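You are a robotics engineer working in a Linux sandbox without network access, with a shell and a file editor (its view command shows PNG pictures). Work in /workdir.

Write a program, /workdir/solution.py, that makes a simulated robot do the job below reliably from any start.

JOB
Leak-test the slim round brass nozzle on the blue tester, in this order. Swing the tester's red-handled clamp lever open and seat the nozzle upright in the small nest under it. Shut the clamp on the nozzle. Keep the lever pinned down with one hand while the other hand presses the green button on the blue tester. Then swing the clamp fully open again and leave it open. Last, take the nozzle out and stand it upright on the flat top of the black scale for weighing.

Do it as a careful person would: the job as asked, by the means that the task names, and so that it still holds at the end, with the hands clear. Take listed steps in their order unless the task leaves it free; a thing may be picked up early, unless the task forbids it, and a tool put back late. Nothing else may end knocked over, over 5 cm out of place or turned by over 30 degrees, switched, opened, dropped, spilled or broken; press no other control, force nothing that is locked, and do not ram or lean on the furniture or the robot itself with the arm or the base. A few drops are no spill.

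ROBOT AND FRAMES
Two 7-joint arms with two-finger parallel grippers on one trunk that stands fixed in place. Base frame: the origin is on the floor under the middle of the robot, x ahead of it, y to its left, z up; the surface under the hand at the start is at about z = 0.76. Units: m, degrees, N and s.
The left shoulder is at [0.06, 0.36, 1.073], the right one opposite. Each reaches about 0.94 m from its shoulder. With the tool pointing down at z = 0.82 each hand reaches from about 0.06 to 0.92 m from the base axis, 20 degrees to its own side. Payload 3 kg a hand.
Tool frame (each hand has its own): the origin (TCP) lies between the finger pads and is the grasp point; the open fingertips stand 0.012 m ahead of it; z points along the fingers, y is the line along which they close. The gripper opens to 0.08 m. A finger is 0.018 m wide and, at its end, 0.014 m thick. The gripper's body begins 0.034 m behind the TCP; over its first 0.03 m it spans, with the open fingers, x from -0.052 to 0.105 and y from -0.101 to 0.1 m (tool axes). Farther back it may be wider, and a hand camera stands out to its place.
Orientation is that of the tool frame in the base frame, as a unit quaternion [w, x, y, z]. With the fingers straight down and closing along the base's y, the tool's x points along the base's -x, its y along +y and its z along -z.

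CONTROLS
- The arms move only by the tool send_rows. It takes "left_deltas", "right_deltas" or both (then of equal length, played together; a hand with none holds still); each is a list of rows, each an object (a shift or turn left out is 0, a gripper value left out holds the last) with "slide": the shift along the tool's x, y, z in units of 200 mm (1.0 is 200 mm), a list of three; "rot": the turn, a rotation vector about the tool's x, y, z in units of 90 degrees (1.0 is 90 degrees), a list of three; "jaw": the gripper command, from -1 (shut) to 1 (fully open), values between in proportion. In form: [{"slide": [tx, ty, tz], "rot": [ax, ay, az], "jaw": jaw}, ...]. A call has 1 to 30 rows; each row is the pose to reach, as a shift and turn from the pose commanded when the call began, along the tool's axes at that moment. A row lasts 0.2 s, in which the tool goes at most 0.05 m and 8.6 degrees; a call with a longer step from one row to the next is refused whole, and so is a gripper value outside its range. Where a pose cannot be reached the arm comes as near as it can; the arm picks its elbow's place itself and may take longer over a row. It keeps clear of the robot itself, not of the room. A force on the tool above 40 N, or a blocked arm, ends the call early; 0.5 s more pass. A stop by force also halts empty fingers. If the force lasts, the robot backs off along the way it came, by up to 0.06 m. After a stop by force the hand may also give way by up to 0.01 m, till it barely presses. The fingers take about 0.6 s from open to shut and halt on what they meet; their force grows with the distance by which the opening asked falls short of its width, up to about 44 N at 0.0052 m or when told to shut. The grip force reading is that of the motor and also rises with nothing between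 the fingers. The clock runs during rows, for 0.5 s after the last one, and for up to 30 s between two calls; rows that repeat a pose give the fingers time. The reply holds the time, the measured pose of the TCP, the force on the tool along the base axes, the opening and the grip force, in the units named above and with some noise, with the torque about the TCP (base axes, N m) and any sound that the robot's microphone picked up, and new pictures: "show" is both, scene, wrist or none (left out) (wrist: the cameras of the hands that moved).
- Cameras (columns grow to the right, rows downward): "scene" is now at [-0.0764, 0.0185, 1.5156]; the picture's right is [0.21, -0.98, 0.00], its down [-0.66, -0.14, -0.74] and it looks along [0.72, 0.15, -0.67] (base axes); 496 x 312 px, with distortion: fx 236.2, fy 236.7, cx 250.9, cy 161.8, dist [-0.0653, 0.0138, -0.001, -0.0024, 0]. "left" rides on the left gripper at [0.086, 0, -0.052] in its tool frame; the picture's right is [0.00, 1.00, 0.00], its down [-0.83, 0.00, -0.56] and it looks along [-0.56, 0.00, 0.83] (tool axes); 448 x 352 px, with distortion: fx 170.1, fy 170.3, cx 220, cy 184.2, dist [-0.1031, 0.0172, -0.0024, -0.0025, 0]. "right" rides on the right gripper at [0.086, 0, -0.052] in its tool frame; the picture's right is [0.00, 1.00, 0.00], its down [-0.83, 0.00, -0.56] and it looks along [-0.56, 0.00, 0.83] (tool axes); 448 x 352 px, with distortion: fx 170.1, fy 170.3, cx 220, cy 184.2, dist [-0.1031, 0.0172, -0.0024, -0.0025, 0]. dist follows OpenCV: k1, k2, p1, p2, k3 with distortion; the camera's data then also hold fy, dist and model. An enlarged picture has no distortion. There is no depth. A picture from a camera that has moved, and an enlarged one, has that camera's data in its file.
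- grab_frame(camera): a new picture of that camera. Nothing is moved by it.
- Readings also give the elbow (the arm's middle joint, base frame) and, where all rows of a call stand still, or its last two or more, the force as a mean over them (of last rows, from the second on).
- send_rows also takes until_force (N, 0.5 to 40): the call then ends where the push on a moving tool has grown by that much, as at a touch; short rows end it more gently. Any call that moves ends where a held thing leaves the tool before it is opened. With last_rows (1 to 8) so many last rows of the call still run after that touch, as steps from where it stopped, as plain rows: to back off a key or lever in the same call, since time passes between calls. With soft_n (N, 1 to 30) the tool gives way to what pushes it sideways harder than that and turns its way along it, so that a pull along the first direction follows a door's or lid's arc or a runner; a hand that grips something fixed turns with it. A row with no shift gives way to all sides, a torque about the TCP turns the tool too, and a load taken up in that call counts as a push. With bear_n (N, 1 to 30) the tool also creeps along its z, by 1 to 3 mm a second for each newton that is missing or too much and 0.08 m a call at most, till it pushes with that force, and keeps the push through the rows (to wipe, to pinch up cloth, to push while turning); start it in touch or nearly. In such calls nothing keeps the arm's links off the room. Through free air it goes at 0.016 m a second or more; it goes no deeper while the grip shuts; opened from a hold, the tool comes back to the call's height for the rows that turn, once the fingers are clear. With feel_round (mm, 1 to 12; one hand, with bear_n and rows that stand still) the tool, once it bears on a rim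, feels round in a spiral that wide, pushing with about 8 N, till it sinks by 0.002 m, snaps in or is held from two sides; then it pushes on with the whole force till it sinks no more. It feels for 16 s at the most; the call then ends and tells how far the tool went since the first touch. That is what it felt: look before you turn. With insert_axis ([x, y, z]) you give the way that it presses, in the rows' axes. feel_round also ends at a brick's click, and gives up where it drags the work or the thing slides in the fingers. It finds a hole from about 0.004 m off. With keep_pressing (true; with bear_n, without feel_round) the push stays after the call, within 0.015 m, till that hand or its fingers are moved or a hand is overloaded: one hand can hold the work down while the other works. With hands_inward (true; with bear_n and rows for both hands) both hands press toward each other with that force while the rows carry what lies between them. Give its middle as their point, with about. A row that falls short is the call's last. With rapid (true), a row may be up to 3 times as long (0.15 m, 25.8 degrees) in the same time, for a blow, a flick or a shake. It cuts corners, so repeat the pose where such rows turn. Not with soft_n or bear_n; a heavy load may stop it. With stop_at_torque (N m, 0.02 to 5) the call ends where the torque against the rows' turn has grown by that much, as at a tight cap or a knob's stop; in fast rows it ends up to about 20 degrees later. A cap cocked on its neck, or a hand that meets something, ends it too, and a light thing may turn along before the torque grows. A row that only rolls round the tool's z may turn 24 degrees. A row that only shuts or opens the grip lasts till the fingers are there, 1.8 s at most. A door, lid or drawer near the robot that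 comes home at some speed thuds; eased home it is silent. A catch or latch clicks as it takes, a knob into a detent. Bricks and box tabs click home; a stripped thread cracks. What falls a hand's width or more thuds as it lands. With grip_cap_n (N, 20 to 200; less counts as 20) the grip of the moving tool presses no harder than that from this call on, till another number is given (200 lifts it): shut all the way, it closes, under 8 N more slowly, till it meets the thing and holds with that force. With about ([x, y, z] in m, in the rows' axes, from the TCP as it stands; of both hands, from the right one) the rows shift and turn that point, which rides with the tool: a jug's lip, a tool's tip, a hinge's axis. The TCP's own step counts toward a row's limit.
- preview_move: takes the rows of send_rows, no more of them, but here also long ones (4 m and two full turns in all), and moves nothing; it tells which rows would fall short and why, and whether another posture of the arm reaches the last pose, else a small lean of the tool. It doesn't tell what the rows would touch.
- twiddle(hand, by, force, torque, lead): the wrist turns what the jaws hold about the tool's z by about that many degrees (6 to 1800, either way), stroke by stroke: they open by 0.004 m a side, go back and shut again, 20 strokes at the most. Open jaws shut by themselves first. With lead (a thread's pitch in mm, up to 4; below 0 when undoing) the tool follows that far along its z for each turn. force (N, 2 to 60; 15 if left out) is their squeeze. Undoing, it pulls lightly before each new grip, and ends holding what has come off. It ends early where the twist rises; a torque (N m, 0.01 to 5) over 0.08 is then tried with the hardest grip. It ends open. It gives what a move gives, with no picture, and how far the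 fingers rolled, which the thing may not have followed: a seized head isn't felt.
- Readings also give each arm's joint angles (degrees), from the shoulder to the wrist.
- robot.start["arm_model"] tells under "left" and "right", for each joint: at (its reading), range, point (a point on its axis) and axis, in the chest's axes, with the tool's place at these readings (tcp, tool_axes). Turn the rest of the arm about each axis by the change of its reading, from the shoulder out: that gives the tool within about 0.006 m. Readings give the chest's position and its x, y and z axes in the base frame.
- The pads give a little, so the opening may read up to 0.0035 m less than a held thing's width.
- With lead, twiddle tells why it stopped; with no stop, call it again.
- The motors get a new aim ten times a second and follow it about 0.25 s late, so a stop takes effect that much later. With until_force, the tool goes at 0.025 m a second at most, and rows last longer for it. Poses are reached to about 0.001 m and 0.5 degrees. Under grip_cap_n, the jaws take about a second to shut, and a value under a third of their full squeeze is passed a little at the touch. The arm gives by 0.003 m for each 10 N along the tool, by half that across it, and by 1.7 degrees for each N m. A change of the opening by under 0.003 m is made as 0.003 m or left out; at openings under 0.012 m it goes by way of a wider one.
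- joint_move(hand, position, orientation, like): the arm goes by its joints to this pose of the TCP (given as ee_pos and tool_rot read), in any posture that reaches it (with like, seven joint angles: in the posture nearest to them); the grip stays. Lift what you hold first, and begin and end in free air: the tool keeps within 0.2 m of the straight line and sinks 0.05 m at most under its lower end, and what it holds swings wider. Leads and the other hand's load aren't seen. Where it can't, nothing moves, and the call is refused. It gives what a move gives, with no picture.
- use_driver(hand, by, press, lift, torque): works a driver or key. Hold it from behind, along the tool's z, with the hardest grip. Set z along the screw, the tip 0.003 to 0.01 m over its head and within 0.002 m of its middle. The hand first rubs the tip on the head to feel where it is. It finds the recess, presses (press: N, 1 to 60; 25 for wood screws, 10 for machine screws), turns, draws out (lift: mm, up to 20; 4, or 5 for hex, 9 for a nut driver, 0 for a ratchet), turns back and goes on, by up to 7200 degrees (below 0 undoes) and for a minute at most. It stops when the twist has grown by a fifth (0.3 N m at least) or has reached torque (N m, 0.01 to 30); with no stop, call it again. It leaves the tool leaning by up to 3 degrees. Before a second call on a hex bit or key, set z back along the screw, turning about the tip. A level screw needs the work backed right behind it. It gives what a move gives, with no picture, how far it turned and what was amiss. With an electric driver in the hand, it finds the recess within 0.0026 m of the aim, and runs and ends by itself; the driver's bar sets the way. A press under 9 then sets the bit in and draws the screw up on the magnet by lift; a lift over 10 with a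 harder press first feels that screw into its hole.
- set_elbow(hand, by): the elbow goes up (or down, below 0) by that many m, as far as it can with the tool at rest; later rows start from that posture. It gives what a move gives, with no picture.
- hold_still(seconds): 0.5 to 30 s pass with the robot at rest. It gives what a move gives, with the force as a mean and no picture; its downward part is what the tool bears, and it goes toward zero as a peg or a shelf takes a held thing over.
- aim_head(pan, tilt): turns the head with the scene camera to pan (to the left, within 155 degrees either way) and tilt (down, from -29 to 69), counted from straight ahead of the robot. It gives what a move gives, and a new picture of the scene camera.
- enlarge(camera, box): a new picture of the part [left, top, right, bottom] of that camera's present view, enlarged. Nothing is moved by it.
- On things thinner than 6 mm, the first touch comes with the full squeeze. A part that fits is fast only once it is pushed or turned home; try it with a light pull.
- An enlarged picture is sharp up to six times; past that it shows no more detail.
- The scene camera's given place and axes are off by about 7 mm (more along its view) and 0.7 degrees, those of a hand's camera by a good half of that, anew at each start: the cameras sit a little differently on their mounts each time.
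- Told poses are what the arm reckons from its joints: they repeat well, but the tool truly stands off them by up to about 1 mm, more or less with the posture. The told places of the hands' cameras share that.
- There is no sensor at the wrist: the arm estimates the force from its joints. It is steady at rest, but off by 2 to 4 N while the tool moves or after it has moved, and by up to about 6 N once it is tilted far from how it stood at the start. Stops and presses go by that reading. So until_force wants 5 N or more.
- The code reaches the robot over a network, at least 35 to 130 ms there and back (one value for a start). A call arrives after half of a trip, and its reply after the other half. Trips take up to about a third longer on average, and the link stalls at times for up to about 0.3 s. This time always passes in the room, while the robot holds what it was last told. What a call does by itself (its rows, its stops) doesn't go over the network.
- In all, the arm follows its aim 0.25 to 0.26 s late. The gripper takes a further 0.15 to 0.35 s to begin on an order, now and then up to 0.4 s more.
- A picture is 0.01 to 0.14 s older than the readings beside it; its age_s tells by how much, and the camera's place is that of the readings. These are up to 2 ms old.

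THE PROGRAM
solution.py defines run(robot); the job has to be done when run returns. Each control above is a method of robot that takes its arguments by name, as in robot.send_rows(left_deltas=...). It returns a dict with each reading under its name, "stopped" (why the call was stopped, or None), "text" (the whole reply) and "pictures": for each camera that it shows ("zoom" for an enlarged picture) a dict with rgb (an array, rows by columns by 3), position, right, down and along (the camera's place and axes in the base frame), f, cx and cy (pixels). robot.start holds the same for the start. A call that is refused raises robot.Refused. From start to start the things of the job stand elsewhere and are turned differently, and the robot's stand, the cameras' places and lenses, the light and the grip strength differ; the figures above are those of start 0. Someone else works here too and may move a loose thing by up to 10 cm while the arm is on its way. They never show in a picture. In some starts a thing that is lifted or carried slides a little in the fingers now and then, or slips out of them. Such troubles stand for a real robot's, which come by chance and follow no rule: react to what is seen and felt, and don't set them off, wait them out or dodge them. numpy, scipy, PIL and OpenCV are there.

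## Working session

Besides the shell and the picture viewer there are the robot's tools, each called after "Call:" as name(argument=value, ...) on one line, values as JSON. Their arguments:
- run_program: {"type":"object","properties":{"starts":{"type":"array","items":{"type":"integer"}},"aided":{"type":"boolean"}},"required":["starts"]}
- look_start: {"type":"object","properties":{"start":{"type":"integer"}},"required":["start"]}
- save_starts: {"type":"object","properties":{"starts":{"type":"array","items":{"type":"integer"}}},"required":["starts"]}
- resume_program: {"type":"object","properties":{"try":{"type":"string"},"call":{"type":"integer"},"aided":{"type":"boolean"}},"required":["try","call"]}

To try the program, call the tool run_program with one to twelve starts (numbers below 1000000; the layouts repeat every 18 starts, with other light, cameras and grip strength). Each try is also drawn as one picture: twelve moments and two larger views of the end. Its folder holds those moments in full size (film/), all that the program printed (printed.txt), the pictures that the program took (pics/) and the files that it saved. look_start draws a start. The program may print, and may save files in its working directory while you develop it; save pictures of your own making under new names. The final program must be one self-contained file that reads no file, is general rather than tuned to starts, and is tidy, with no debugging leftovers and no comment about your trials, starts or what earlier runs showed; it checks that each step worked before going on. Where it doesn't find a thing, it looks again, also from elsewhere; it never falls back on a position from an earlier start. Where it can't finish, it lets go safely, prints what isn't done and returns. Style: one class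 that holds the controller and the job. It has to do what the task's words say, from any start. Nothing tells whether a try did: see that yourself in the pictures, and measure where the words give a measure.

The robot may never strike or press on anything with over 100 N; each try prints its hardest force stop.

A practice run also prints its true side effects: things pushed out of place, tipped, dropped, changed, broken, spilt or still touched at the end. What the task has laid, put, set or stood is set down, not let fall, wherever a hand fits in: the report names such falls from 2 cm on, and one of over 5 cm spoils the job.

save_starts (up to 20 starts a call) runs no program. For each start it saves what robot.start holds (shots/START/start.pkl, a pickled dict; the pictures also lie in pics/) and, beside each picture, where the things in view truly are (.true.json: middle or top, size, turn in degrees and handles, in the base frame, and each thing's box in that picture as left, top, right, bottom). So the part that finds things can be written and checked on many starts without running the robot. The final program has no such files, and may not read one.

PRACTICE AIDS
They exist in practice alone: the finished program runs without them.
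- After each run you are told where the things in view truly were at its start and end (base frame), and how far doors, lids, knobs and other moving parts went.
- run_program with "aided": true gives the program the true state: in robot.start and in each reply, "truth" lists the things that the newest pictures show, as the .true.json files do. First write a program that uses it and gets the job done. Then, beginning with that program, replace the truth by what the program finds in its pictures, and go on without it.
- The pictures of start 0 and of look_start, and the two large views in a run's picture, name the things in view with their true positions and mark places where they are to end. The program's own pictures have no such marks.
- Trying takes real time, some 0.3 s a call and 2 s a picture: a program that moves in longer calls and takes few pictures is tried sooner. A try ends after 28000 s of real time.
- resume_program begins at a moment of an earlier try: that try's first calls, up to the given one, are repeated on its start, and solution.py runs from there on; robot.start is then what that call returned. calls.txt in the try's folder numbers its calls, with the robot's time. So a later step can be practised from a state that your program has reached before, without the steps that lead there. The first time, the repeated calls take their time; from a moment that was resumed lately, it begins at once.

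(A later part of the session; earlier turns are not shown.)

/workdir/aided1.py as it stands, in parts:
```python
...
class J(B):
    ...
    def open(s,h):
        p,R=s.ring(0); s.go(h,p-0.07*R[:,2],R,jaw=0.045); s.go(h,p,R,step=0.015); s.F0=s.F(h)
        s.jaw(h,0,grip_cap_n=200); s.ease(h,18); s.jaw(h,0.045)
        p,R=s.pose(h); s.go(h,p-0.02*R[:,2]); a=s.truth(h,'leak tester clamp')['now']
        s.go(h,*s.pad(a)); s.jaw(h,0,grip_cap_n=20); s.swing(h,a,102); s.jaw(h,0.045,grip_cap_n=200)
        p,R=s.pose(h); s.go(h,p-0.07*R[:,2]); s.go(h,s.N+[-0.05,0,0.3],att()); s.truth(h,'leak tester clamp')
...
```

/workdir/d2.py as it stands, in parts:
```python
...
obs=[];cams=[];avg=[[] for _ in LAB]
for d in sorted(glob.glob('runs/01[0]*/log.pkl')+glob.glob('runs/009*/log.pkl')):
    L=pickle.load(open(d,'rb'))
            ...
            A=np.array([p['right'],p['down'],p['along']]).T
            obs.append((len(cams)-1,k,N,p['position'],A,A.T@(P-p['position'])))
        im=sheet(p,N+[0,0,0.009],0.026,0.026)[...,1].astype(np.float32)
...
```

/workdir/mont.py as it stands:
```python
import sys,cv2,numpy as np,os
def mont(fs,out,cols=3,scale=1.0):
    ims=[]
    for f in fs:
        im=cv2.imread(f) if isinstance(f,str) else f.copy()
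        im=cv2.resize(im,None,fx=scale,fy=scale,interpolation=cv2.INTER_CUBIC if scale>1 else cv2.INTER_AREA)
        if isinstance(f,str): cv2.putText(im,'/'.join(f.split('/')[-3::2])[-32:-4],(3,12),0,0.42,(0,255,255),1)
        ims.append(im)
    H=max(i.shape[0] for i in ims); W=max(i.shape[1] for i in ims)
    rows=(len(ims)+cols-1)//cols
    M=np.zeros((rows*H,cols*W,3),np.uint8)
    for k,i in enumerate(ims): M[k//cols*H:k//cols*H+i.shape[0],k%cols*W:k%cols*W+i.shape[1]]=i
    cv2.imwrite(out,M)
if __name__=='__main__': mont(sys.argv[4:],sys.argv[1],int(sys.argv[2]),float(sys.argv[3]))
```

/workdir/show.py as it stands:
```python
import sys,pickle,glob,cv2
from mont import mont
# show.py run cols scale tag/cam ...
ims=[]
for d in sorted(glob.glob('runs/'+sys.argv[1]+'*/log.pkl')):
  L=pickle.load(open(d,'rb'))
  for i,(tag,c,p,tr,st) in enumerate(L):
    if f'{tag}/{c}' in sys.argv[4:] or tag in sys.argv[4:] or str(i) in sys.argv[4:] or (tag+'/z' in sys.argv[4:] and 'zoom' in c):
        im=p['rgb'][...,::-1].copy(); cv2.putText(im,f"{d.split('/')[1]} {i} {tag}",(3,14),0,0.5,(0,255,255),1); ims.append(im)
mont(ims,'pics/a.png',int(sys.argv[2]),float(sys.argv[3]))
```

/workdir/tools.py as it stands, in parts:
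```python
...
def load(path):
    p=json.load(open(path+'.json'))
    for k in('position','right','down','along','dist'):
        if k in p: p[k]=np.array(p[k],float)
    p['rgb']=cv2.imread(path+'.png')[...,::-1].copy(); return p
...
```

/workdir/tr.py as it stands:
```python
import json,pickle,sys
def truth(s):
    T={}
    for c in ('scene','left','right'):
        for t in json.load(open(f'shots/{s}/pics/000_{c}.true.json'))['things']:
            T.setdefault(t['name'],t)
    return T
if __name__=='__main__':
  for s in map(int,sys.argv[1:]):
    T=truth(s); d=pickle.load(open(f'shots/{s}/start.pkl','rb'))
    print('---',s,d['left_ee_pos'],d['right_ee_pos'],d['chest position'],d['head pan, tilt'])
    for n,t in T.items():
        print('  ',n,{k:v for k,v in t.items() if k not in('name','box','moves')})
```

```bash
cd /workdir && python show.py 010 3 1.0 first/scene && python tr.py 0 && cat shots/0/pics/000_scene.true.json | head -c 1500
```

```text
--- 0 [0.5879, 0.1982, 1.2439] [0.5468, -0.321, 1.2554] [-0.0, -0.0001, 1.0729] [11.9, 42.2]
   leak tester clamp {'centre': [0.582, -0.05, 0.868], 'handles': [[0.52, -0.05, 0.874]], 'axis': [0.0, 1.0, 0.0], 'pivot': [0.685, -0.05, 0.867], 'now': -0.0, 'shut_open': [0.0, 100.0]}
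   brass nozzle {'centre': [0.396, -0.266, 0.785], 'size': [0.022, 0.022, 0.05], 'yaw': 7.0, 'tilt': 0, 'foot_top_z': [0.76, 0.81]}
   leak tester nest {'top': [0.585, -0.05, 0.795], 'size': [0.02, 0.02], 'yaw': -90.0}
   leak test start button {'centre': [0.565, -0.185, 0.808], 'handles': [[0.565, -0.185, 0.812]], 'axis': [0.0, 0.0, -1.0], 'now': -0.0, 'shut_open': [0.0, 0.005]}
   parts scale pan {'top': [0.579, 0.18, 0.778], 'size': [0.146, 0.14], 'yaw': -90.0}
   full carton left flap {'centre': [0.422, -0.357, 0.844], 'handles': [[0.422, -0.351, 0.815]], 'axis': [-1.0, 0.0, 0.0], 'pivot': [0.422, -0.366, 0.887], 'now': 258.0, 'shut_open': [0.0, 240.0]}
   full carton back flap {'centre': [0.596, -0.458, 0.84], 'handles': [[0.601, -0.458, 0.811]], 'axis': [0.0, 1.0, 0.0], 'pivot': [0.589, -0.458, 0.883], 'now': 260.0, 'shut_open': [0.0, 240.0]}
{"time_s": 0.0, "things": [{"name": "leak tester clamp", "centre": [0.582, -0.05, 0.868], "handles": [[0.52, -0.05, 0.874]], "moves": "turns", "axis": [0.0, 1.0, 0.0], "pivot": [0.685, -0.05, 0.867], "now": -0.0, "shut_open": [0.0, 100.0], "box": [295, 156, 304, 196]}, {"name": "brass nozzle", "centre": [0.396, -0.266, 0.785], "size": [0.022, 0.022, 0.05], "yaw": 7.0, "tilt": 0, "foot_top_z": [0.76, 0.81], "box": [348, 236, 358, 246]}, {"name": "leak tester nest", "top": [0.585, -0.05, 0.795], "size": [0.02, 0.02], "yaw": -90.0}, {"name": "leak test start button", "centre": [0.565, -0.185, 0.808], "handles": [[0.565, -0.185, 0.812]], "moves": "slides", "axis": [0.0, 0.0, -1.0], "now": -0.0, "shut_open": [0.0, 0.005], "box": [326, 193, 333, 200]}, {"name": "parts scale pan", "top": [0.579, 0.18, 0.778], "size": [0.146, 0.14], "yaw": -90.0}, {"name": "full carton left flap", "centre": [0.422, -0.357, 0.844], "handles": [[0.422,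 -0.351, 0.815]], "moves": "turns", "axis": [-1.0, 0.0, 0.0], "pivot": [0.422, -0.366, 0.887], "now": 258.0, "shut_open": [0.0, 240.0], "box": [368, 186, 408, 284]}, {"name": "full carton back flap", "centre": [0.596, -0.458, 0.84], "handles": [[0.601, -0.458, 0.811]], "moves": "turns", "axis": [0.0, 1.0, 0.0], "pivot": [0.589, -0.458, 0.883], "now": 260.0, "shut_open": [0.0, 240.0], "box": [386, 187, 430, 195]}]}
```

View /workdir/pics/a.png

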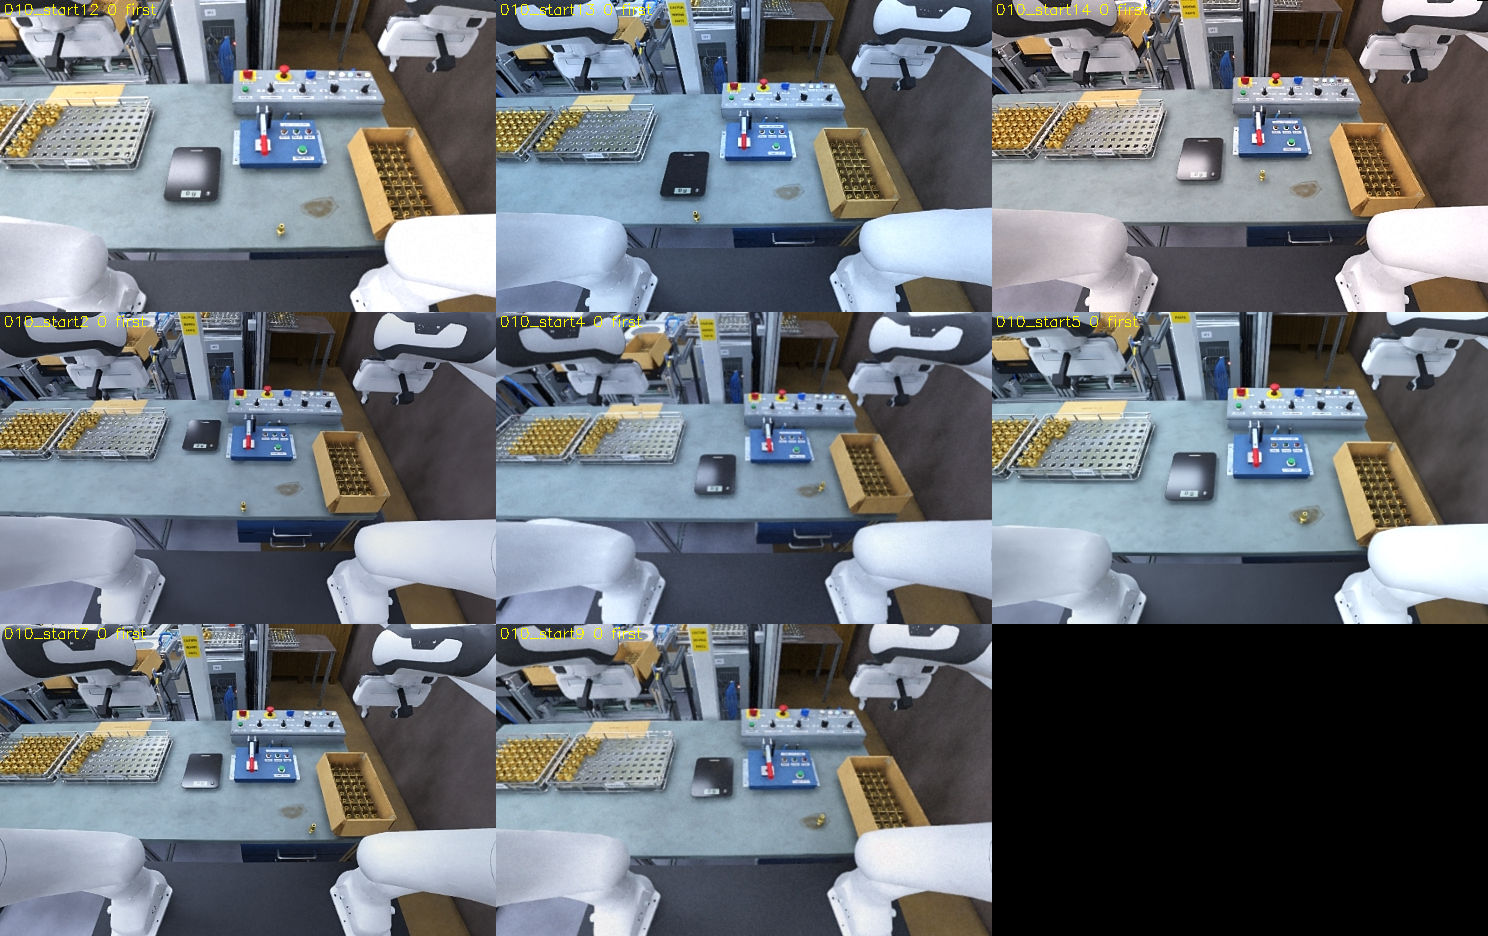

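```bash
cd /workdir && python show.py 010 6 0.55 first/z nozzle/z opened/z && cp pics/a.png pics/b.png && python show.py 010_start1[23] 4 0.85 survey
```

```text
(no output)
```

View /workdir/pics/b.png

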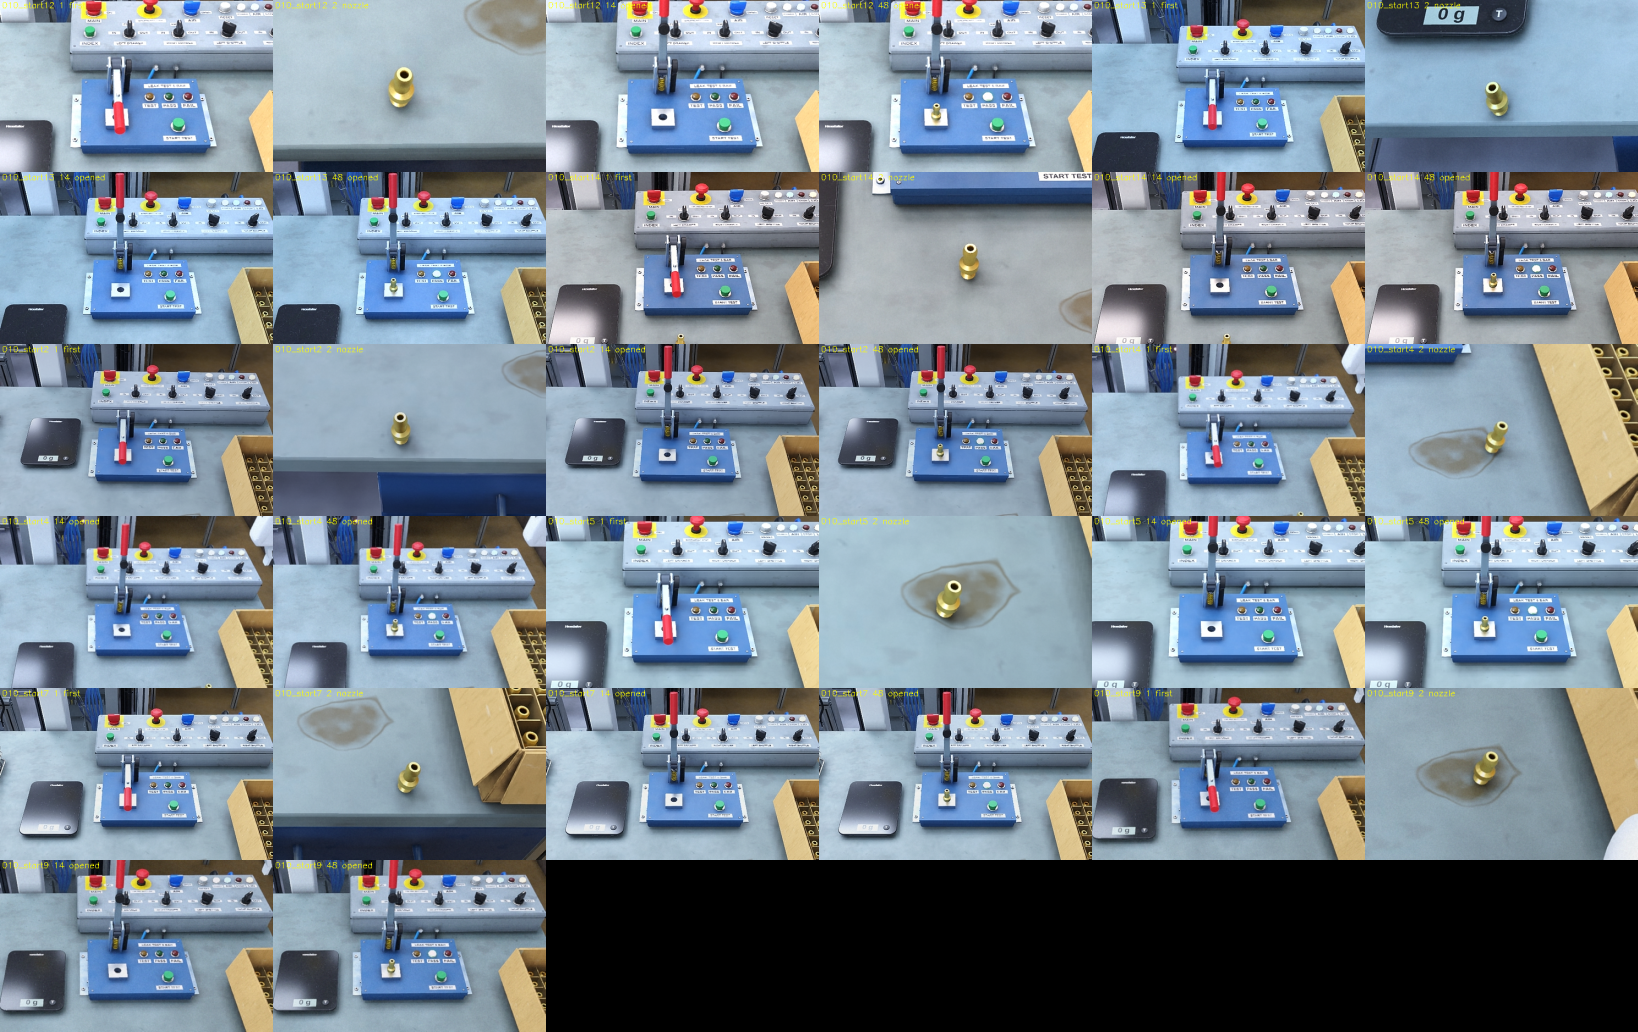

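View /workdir/pics/a.png

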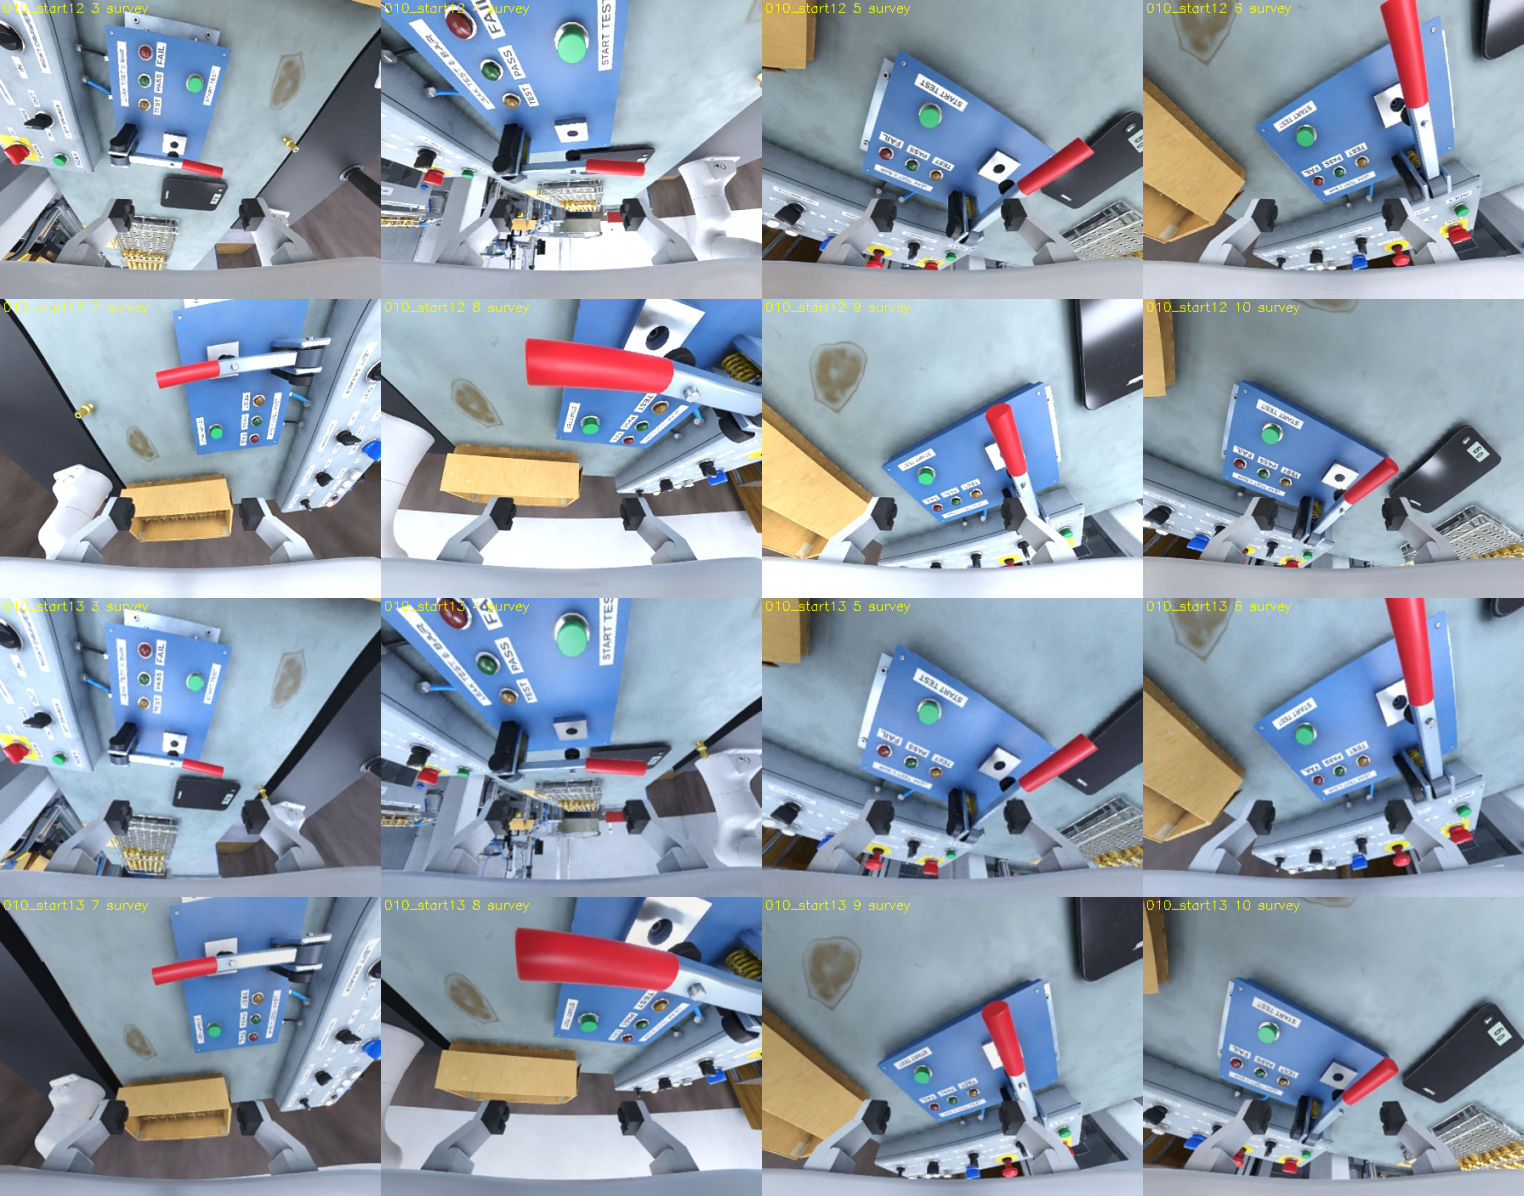

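```bash
cd /workdir && python - <<'E'
import pickle,glob,cv2
from mont import mont
ims=[]
for d in sorted(glob.glob('runs/010*/log.pkl')):
    L=pickle.load(open(d,'rb')); got=set()
    for i,(tag,c,p,tr,st) in enumerate(L):
        if 'zoom' in c and 'scene' not in c and tag in('hover','low','pre','held','over','seated','weigh') and tag not in got:
            got.add(tag); im=p['rgb'][...,::-1].copy(); cv2.putText(im,f"{d.split('/')[1]} {i} {tag}",(3,14),0,0.6,(0,255,255),1); ims.append(im)
    while len(ims)%7: ims.append(ims[-1]*0)
mont(ims,'pics/a.png',7,0.5)
E
```

```text
(no output)
```

View /workdir/pics/a.png

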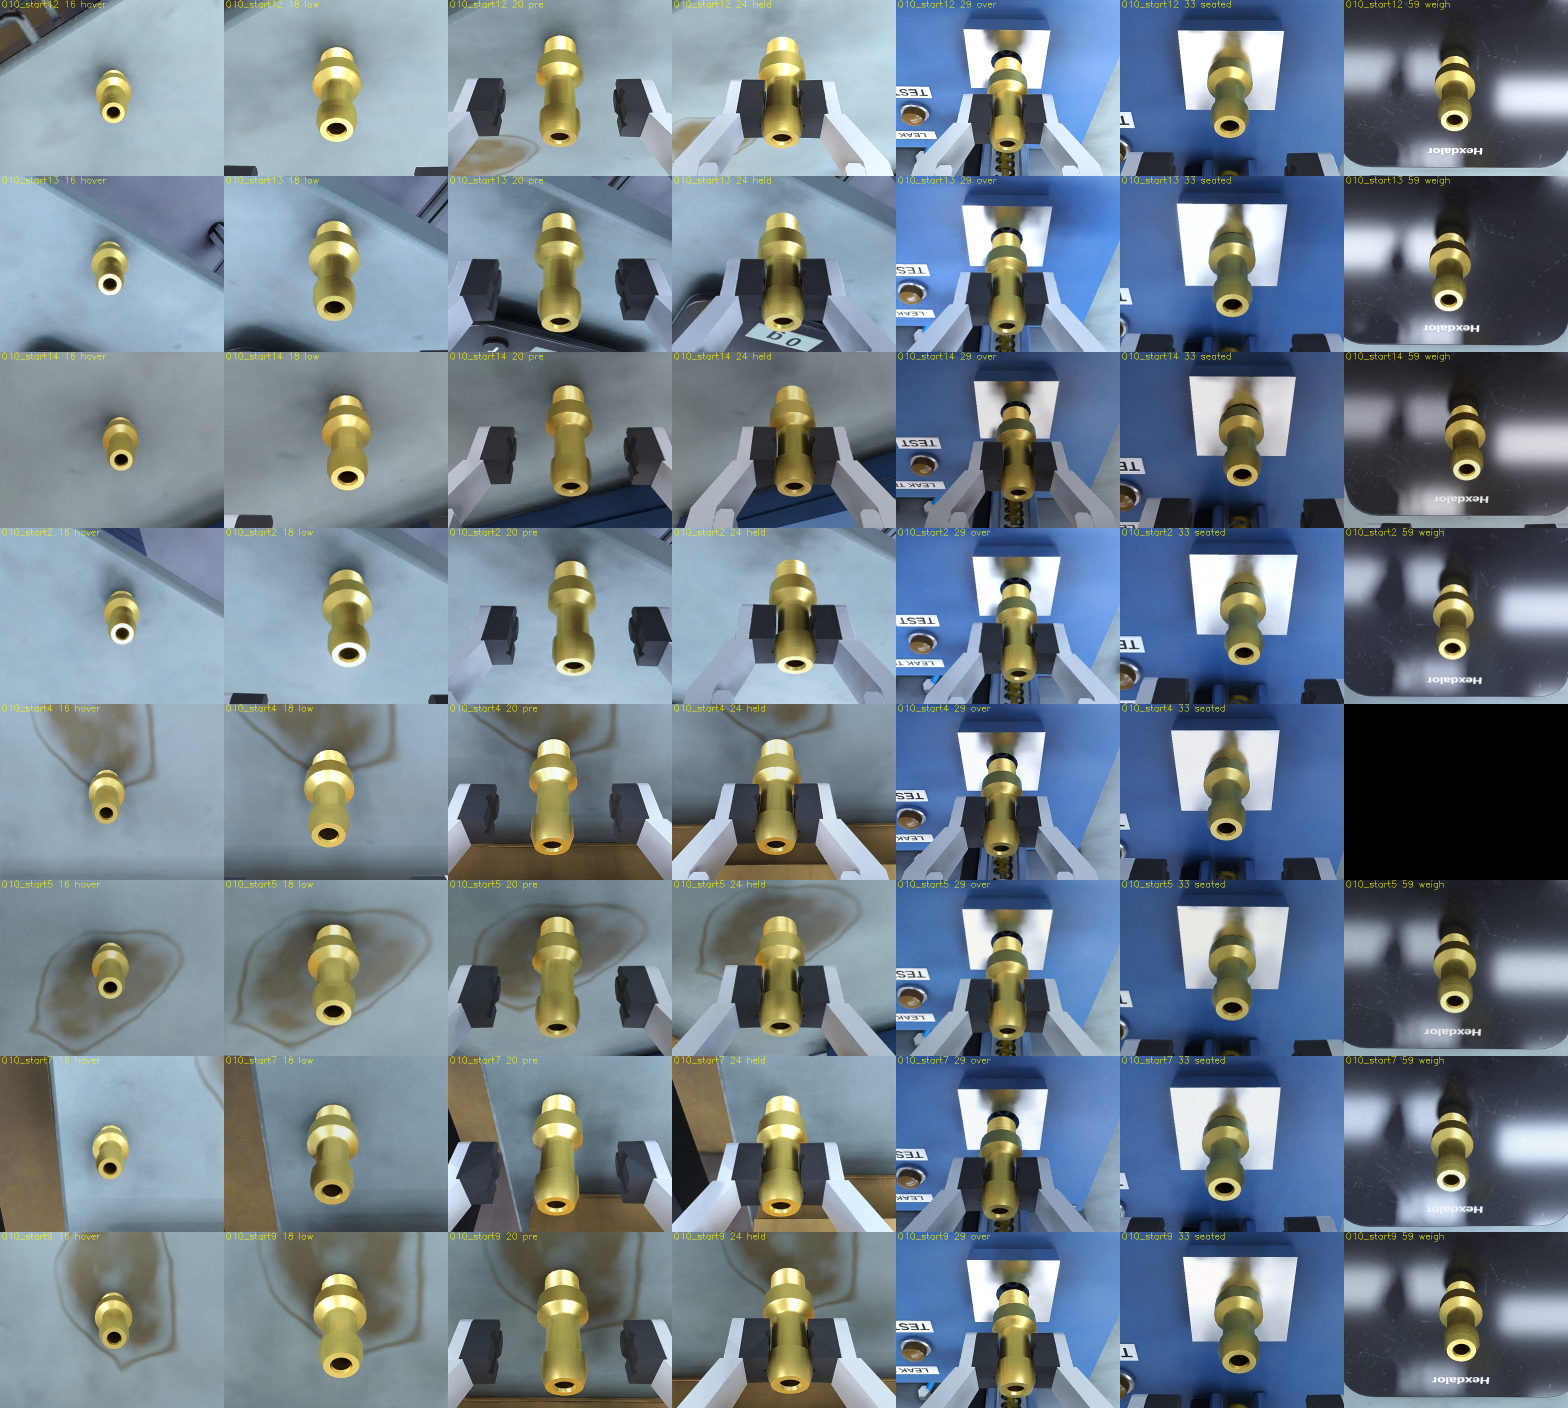

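```bash
cd /workdir && cat > vis.py <<'E'
import cv2
import numpy as np
from scipy.optimize import least_squares, minimize
from scipy.spatial.transform import Rotation

UP = np.array([0.0, 0.0, 1.0])
TABLE_HEIGHT = 0.76
TABLE = -0.035
PLATE = (0.03, -0.065, 0.10, 0.14)
LABELS = np.array([(-0.052, -0.135, 0.007, 0.035), (0.045, -0.080, 0.007, 0.018), (0.045, -0.125, 0.007, 0.018),
                   (0.045, -0.170, 0.007, 0.018), (0.110, -0.125, 0.007, 0.055)])
PROFILE = np.array([(0, 8.5), (12, 8.5), (12.5, 11), (21.5, 11), (26, 6.5), (39, 6.5), (40, 8), (45, 8), (50, 6.2)]) / 1000


def turn(axis, degrees):
    return Rotation.from_euler(axis, degrees, degrees=True).as_matrix()


def project(view, points):
    """Pixels at which a view shows these points."""
    local = (np.asarray(points) - view["at"]) @ view["axes"]
    x, y = np.moveaxis(local[..., :2] / np.maximum(local[..., 2:], 1e-4), -1, 0)
    k1, k2, p1, p2, k3 = view["dist"]
    r2 = np.minimum(x * x + y * y, 4.0)
    gain = 1 + r2 * (k1 + r2 * (k2 + r2 * k3)) + 2 * np.clip(p1 * y + p2 * x, -0.05, 0.05)
    return np.stack([x * gain + p2 * r2, y * gain + p1 * r2, np.ones_like(x)], -1) @ view["lens"][:2].T


def sight(view, pixel):
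    """Direction in which a pixel looks."""
    x, y = cv2.undistortPoints(np.array([[pixel]], float), view["lens"], view["dist"])[0, 0]
    return view["axes"] @ [x, y, 1.0]


def at_height(view, direction, z):
    return view["at"] + direction * (z - view["at"][2]) / direction[2]


def lattice(half, cell):
    """Level grid of points round the origin: rows along x, columns along y."""
    xs, ys = (np.arange(-round(h / cell), round(h / cell) + 1) * cell for h in half)
    return np.stack(np.meshgrid(xs, ys, 0.0, indexing="ij"), -1)[:, :, 0]


def colours(view, points):
    """What the view shows at a grid of points; black outside the picture."""
    return cv2.remap(view["rgb"], project(view, points).astype(np.float32), None, cv2.INTER_LINEAR)


def draw_boxes(grid, boxes, soft):
    inside = [np.min(np.array(box[2:]) - np.abs(grid[..., :2] - box[:2]), -1) for box in boxes]
    return np.clip(np.max(inside, 0) / soft + 0.5, 0, 1).astype(np.float32)


def match(image, pattern):
    """Best correlation of a pattern, and its shift (rows, columns, 0) from the image's middle."""
    scores = cv2.matchTemplate(image, pattern, cv2.TM_CCOEFF_NORMED)
    i, j = np.add(np.unravel_index(np.argmax(scores[1:-1, 1:-1]), np.subtract(scores.shape, 2)), 1)
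    fine = [np.clip((c - a) / max(4 * b - 2 * a - 2 * c, 1e-9), -1, 1) for a, b, c in (scores[i - 1:i + 2, j], scores[i, j - 1:j + 2])]
    return scores[i, j], np.append(np.add([i, j], fine) - np.subtract(scores.shape, 1) / 2, 0)


def yellowness(rgb):
    return np.log(((rgb[..., 0] + rgb[..., 1]) / 2 + 12) / (rgb[..., 2] + 12))


def blue_patches(view, count=3):
    """Middles of the bluest patches of the tester's size, in the base frame."""
    grid = lattice((0.45, 0.7), 0.005) + [0.6, 0, TABLE_HEIGHT - TABLE]
    blue = cv2.blur(np.clip(-yellowness(colours(view, grid)), 0, 0.8), (41, 41))
    for _ in range(count):
        best = grid[np.unravel_index(np.argmax(blue), blue.shape)]
        blue[np.linalg.norm(grid - best, axis=-1) < 0.2] = 0
        yield best


def match_labels(view, labels, slack, cell, origin=0.0, axes=np.eye(3)):
    """Score and shift of white labels that are expected within slack of their places."""
    low, high = np.min(labels[:, :2] - labels[:, 2:], 0), np.max(labels[:, :2] + labels[:, 2:], 0)
    middle, half = np.append((low + high) / 2, 0), (high - low) / 2 + 8 * cell
    red = colours(view, origin + (lattice(half + slack, cell) + middle) @ axes.T)[..., 0]
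    blank = cv2.morphologyEx(red, cv2.MORPH_CLOSE, np.ones((2 * round(0.0015 / cell) + 1,) * 2))
    score, shift = match(blank, draw_boxes(lattice(half, cell) + middle, labels, 0.002))
    return score, axes @ shift * cell
E
cat > d3.py <<'E'
from vis import *
import pickle,glob,time
class S:
    def __init__(s):
        s.origin=np.zeros(3); s.frame=np.eye(3); s.mounts={c:np.zeros(6) for c in('scene','left','right')}; s.marks=[]; s.yaw=0
    def view(s,c,p):
        told=np.array(p['position']),np.array([p['right'],p['down'],p['along']]).T
        at,axes=s.place(told,s.mounts[c],s.origin,s.frame)
        return dict(rgb=p['rgb'].astype(np.float32),at=at,axes=axes,told=told,camera=c,dist=np.array(p.get('dist',np.zeros(5)),float),lens=np.array([[p['f'],0,p['cx']],[0,p.get('fy',p['f']),p['cy']],[0,0,1.]]))
    def place(s,told,m,o,F):
        return F.T@(told[0]+told[1]@m[:3]-o),F.T@told[1]@Rotation.from_rotvec(m[3:]).as_matrix()
    def note(s,v):
        sc,sh=match_labels(v,LABELS,0.04,0.001); out=[]
        if sc<0.4: return sc,sh,out
        for l in LABELS:
            c=np.append(l[:2],0)
            corners=project(v,c+sh+lattice(l[2:]+0.003,0.001)); H,W=v['rgb'].shape[:2]
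            if corners.min()<0 or (corners>[W-1,H-1]).any(): out.append(0); continue
            q,d=match_labels(v,l[None],0.005,0.0005,sh); out.append(round(float(q),2))
            if q>0.8: s.marks.append((v['camera'],v['told'],v['axes'].T@(c+sh+d-v['at']),c))
        return sc,sh,out
    def solve(s):
        spread=np.array([[.005,.005,.008,.012,.012,.012]]+[[.003,.003,.004,.007,.007,.007]]*2)
        def res(x):
            F=turn('z',np.degrees(x[3])); m=dict(zip(s.mounts,x[4:].reshape(3,6))); r=[]
            for c,told,ray,P in s.marks:
                at,axes=s.place(told,m[c],x[:3],F); d=axes@ray
                r.append((at+d*(P[2]-at[2])/d[2]-P)[:2]/0.0004)
            return np.r_[np.ravel(r),x[4:]/spread.ravel(),(x[2]+TABLE-TABLE_HEIGHT)/0.005]
        q=least_squares(res,np.r_[s.origin,np.radians(s.yaw),np.ravel(list(s.mounts.values()))],loss='soft_l1',x_scale=0.001)
        x=q.x; s.origin=x[:3]; s.yaw=np.degrees(x[3]); s.frame=turn('z',s.yaw); s.mounts=dict(zip(s.mounts,x[4:].reshape(3,6)))
        return np.std(q.fun[:2*len(s.marks)])*0.4
def calib(L,verbose=False):
    s=S(); N=np.array([t for t in L[0][3] if t['name']=='leak tester nest'][0]['top'])
    v=s.view('scene',L[0][2]); b=list(blue_patches(v)); v=s.view('scene',L[1][2]); best=[]
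    for yaw in range(-60,61,3):
        F=turn('z',yaw); o=b[0]-F@[*PLATE[:2],0]; sc,sh=match_labels(v,LABELS,0.07,0.0015,o,F); best.append((sc,yaw,o+sh))
    sc,s.yaw,s.origin=max(best,key=lambda x:x[0]); s.frame=turn('z',s.yaw)
    if verbose: print('blue',(b[0]-N-[*PLATE[:2],0]).round(3),sc,s.yaw,(s.origin-N).round(3))
    for tag,c,p,tr,st in L[1:]:
        if tag in('first','survey'):
            r=s.note(s.view(c.replace('zoom',''),p)); e=s.solve()
            if verbose>1: print('  ',c,r[0].round(2),(r[1]*1000).round(1),r[2],((s.origin-N)*1000).round(1),round(s.yaw,2),e.round(2))
    if verbose: print('   final',((s.origin-N)*1000).round(1),round(s.yaw,2),e.round(2),len(s.marks))
    return s,N
if __name__=='__main__':
  for k,d in enumerate(sorted(glob.glob('runs/010*/log.pkl')+glob.glob('runs/009*/log.pkl'))):
    t=time.time(); calib(pickle.load(open(d,'rb')),2 if k<2 else 1); print(d,time.time()-t)
E
python d3.py
```

```text
blue [-0.025  0.05   0.   ] 0.84641486 0 [-0.002  0.008  0.   ]
   scenezoom 0.87 [-0.1 -0.6  0. ] [0.93, 0.84, 0.87, 0.89, 0.95] [-2.5 11.3 -0. ] -0.25 0.12
   right 0.82 [  5.7 -13.7   0. ] [0.93, 0.89, 0.87, 0.88, 0.92] [1.9 0.  1.2] -0.55 0.13
   right 0.7 [-1.   0.9  0. ] [0.96, 0.92, 0.93, 0, 0.94] [0.2 1.7 0.1] -0.51 0.15
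   right 0.82 [ 2.4 -0.7  0. ] [0.94, 0.9, 0.9, 0.88, 0.92] [ 0.6 -0.1 -0.2] -0.14 0.16
   right 0.87 [-0.3  0.1  0. ] [0.94, 0.9, 0.87, 0.89, 0.92] [ 0.3  0.  -0.2] -0.05 0.16
   left 0.93 [ 2.2 -3.8  0. ] [0.95, 0.97, 0.95, 0.94, 0.96] [ 0.4  0.  -0.2] -0.08 0.15
   left 0.93 [ 0.9 -0.   0. ] [0.97, 0.99, 0.97, 0.96, 0.96] [ 0.2  0.  -0.2] -0.03 0.15
   left 0.9 [-0.  -0.9  0. ] [0.97, 0.96, 0.93, 0.94, 0.95] [ 0.2 -0.  -0.5] 0.03 0.19
   left 0.87 [ 0.4 -0.1  0. ] [0.97, 0.95, 0.92, 0.95, 0.94] [ 0.3 -0.  -0.7] 0.05 0.2
   final [ 0.3 -0.  -0.7] 0.05 0.2 44
runs/009_start17/log.pkl 1.2821314334869385
blue [-0.02   0.055  0.   ] 0.8572612 0 [-0.003  0.013  0.   ]
   scenezoom 0.89 [-0.1 -0.8  0. ] [0.95, 0.93, 0.96, 0.97, 0.94] [ 2.2  7.3 -0.9] 0.57 0.04
   right 0.89 [-1.5 -5.4  0. ] [0.96, 0.95, 0.93, 0.96, 0.94] [ 1.7  2.7 -1.9] 0.13 0.07
   right 0.65 [0.3 2.6 0. ] [0, 0.96, 0.97, 0, 0.95] [ 1.2  1.8 -1.7] 0.06 0.08
   right 0.91 [ 0.  -1.5  0. ] [0.97, 0.94, 0.91, 0.94, 0.94] [ 0.   0.8 -1.2] 0.19 0.07
   right 0.92 [ 0.8 -0.2  0. ] [0.97, 0.93, 0.93, 0.92, 0.94] [ 0.7  0.3 -0.9] 0.02 0.12
   left 0.92 [-0.8 -3.4  0. ] [0.94, 0.96, 0.95, 0.92, 0.96] [ 0.7  0.2 -0.9] -0.03 0.11
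   left 0.73 [-1.  -2.3  0. ] [0.97, 0.8, 0.94, 0.93, 0.95] [ 1.   0.  -0.6] -0.2 0.13
   left 0.89 [-0.4 -0.7  0. ] [0.95, 0.93, 0.92, 0.9, 0.91] [ 0.8 -0.1 -0.3] -0.07 0.17
   left 0.9 [-0.8 -1.   0. ] [0.96, 0.92, 0.91, 0.92, 0.93] [ 0.8 -0.4  0.3] -0.05 0.23
   final [ 0.8 -0.4  0.3] -0.05 0.23 42
runs/010_start12/log.pkl 1.2365705966949463
blue [-0.04   0.055  0.   ] 0.68826723 0 [-0.024  0.019  0.   ]
   final [ 0.8 -0.   0.3] -0.17 0.26 42
runs/010_start13/log.pkl 1.2557063102722168
blue [-0.025  0.03   0.   ] 0.8390559 0 [-0.002 -0.01   0.   ]
   final [-0.5  0.1  0.7] -0.02 0.15 39
runs/010_start14/log.pkl 1.1596946716308594
blue [-0.02   0.055  0.   ] 0.8530374 0 [-0.     0.014  0.   ]
   final [ 0.1 -1.   2.4] -0.34 0.62 40
runs/010_start2/log.pkl 1.252758264541626
blue [-0.035  0.05   0.   ] 0.8324586 0 [-0.014  0.01   0.   ]
   final [-0.6  0.  -0.8] -0.05 0.32 43
runs/010_start4/log.pkl 1.1036067008972168
blue [-0.015  0.05   0.   ] 0.88105273 0 [0.005 0.007 0.   ]
   final [-0.7 -0.2  0.2] -0.0 0.22 43
runs/010_start5/log.pkl 1.1708283424377441
blue [-0.025  0.04   0.   ] 0.8061189 0 [-0.01 -0.    0.  ]
   final [ 0.9  0.  -0.6] -0.03 0.26 43
runs/010_start7/log.pkl 1.164283037185669
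blue [-0.015  0.055  0.   ] 0.84343743 0 [0.004 0.018 0.   ]
   final [-1.3 -0.3 -0.9] 0.22 0.21 43
runs/010_start9/log.pkl 1.2195463180541992
```

```bash
cd /workdir && sed -i 's/(41, 41))/(57, 41))/' vis.py && cat > d4.py <<'E'
from d3 import *
from mont import mont
L=pickle.load(open('runs/010_start2/log.pkl','rb')); s,N=calib(L,2); ims=[]
for tag,c,p,tr,st in L[1:]:
    if tag in('first','survey'):
        v=s.view(c.replace('zoom',''),p); g=lattice((0.12,0.16),0.0007)+[*PLATE[:2],0]
        im=colours(v,g).astype(np.uint8); e=cv2.Canny((draw_boxes(g,LABELS,0.001)*255).astype(np.uint8),50,100); im[e>0]=(255,0,0); ims.append(im[::-1,::-1,::-1])
mont(ims,'pics/a.png',3,1)
E
python d4.py
```

```text
blue [-0.02  0.02  0.  ] 0.84975606 0 [-0.     0.014  0.   ]
   scenezoom 0.88 [-0.  -0.9  0. ] [0.94, 0.92, 0.9, 0.89, 0.91] [-1.8  4.4 -1.3] -0.25 0.17
   right 0.89 [-4.6 -6.   0. ] [0.95, 0.91, 0.92, 0.94, 0.94] [-5.2 -0.  -1.9] -0.17 0.13
   right 0.64 [ 1.5 14.1  0. ] [0, 0.64, 0.62, 0, 0.82] [3.3 3.1 6.1] -0.16 0.16
   right 0.87 [ 1.2 -6.3  0. ] [0.96, 0.89, 0.88, 0.91, 0.91] [-0.3 -0.9 10.4] 0.34 0.26
   right 0.9 [-0.3 -0.4  0. ] [0.95, 0.9, 0.91, 0.88, 0.92] [-0.6 -0.8  8.4] 0.29 0.34
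   left 0.82 [-6.4  3.2  0. ] [0.94, 0.95, 0.95, 0.94, 0.93] [-0.4 -0.8  5.4] 0.13 0.49
   left 0.64 [-2.  -0.2  0. ] [0.95, 0.6, 0.93, 0.94, 0.93] [ 0.1 -0.9  2.3] -0.24 0.67
   left 0.89 [ 0.9 -0.5  0. ] [0.93, 0.89, 0.93, 0.91, 0.91] [ 0.4 -1.   2. ] -0.35 0.64
   left 0.88 [-1.6  0.4  0. ] [0.95, 0.89, 0.91, 0.91, 0.92] [ 0.1 -1.   2.4] -0.34 0.62
   final [ 0.1 -1.   2.4] -0.34 0.62 40
```

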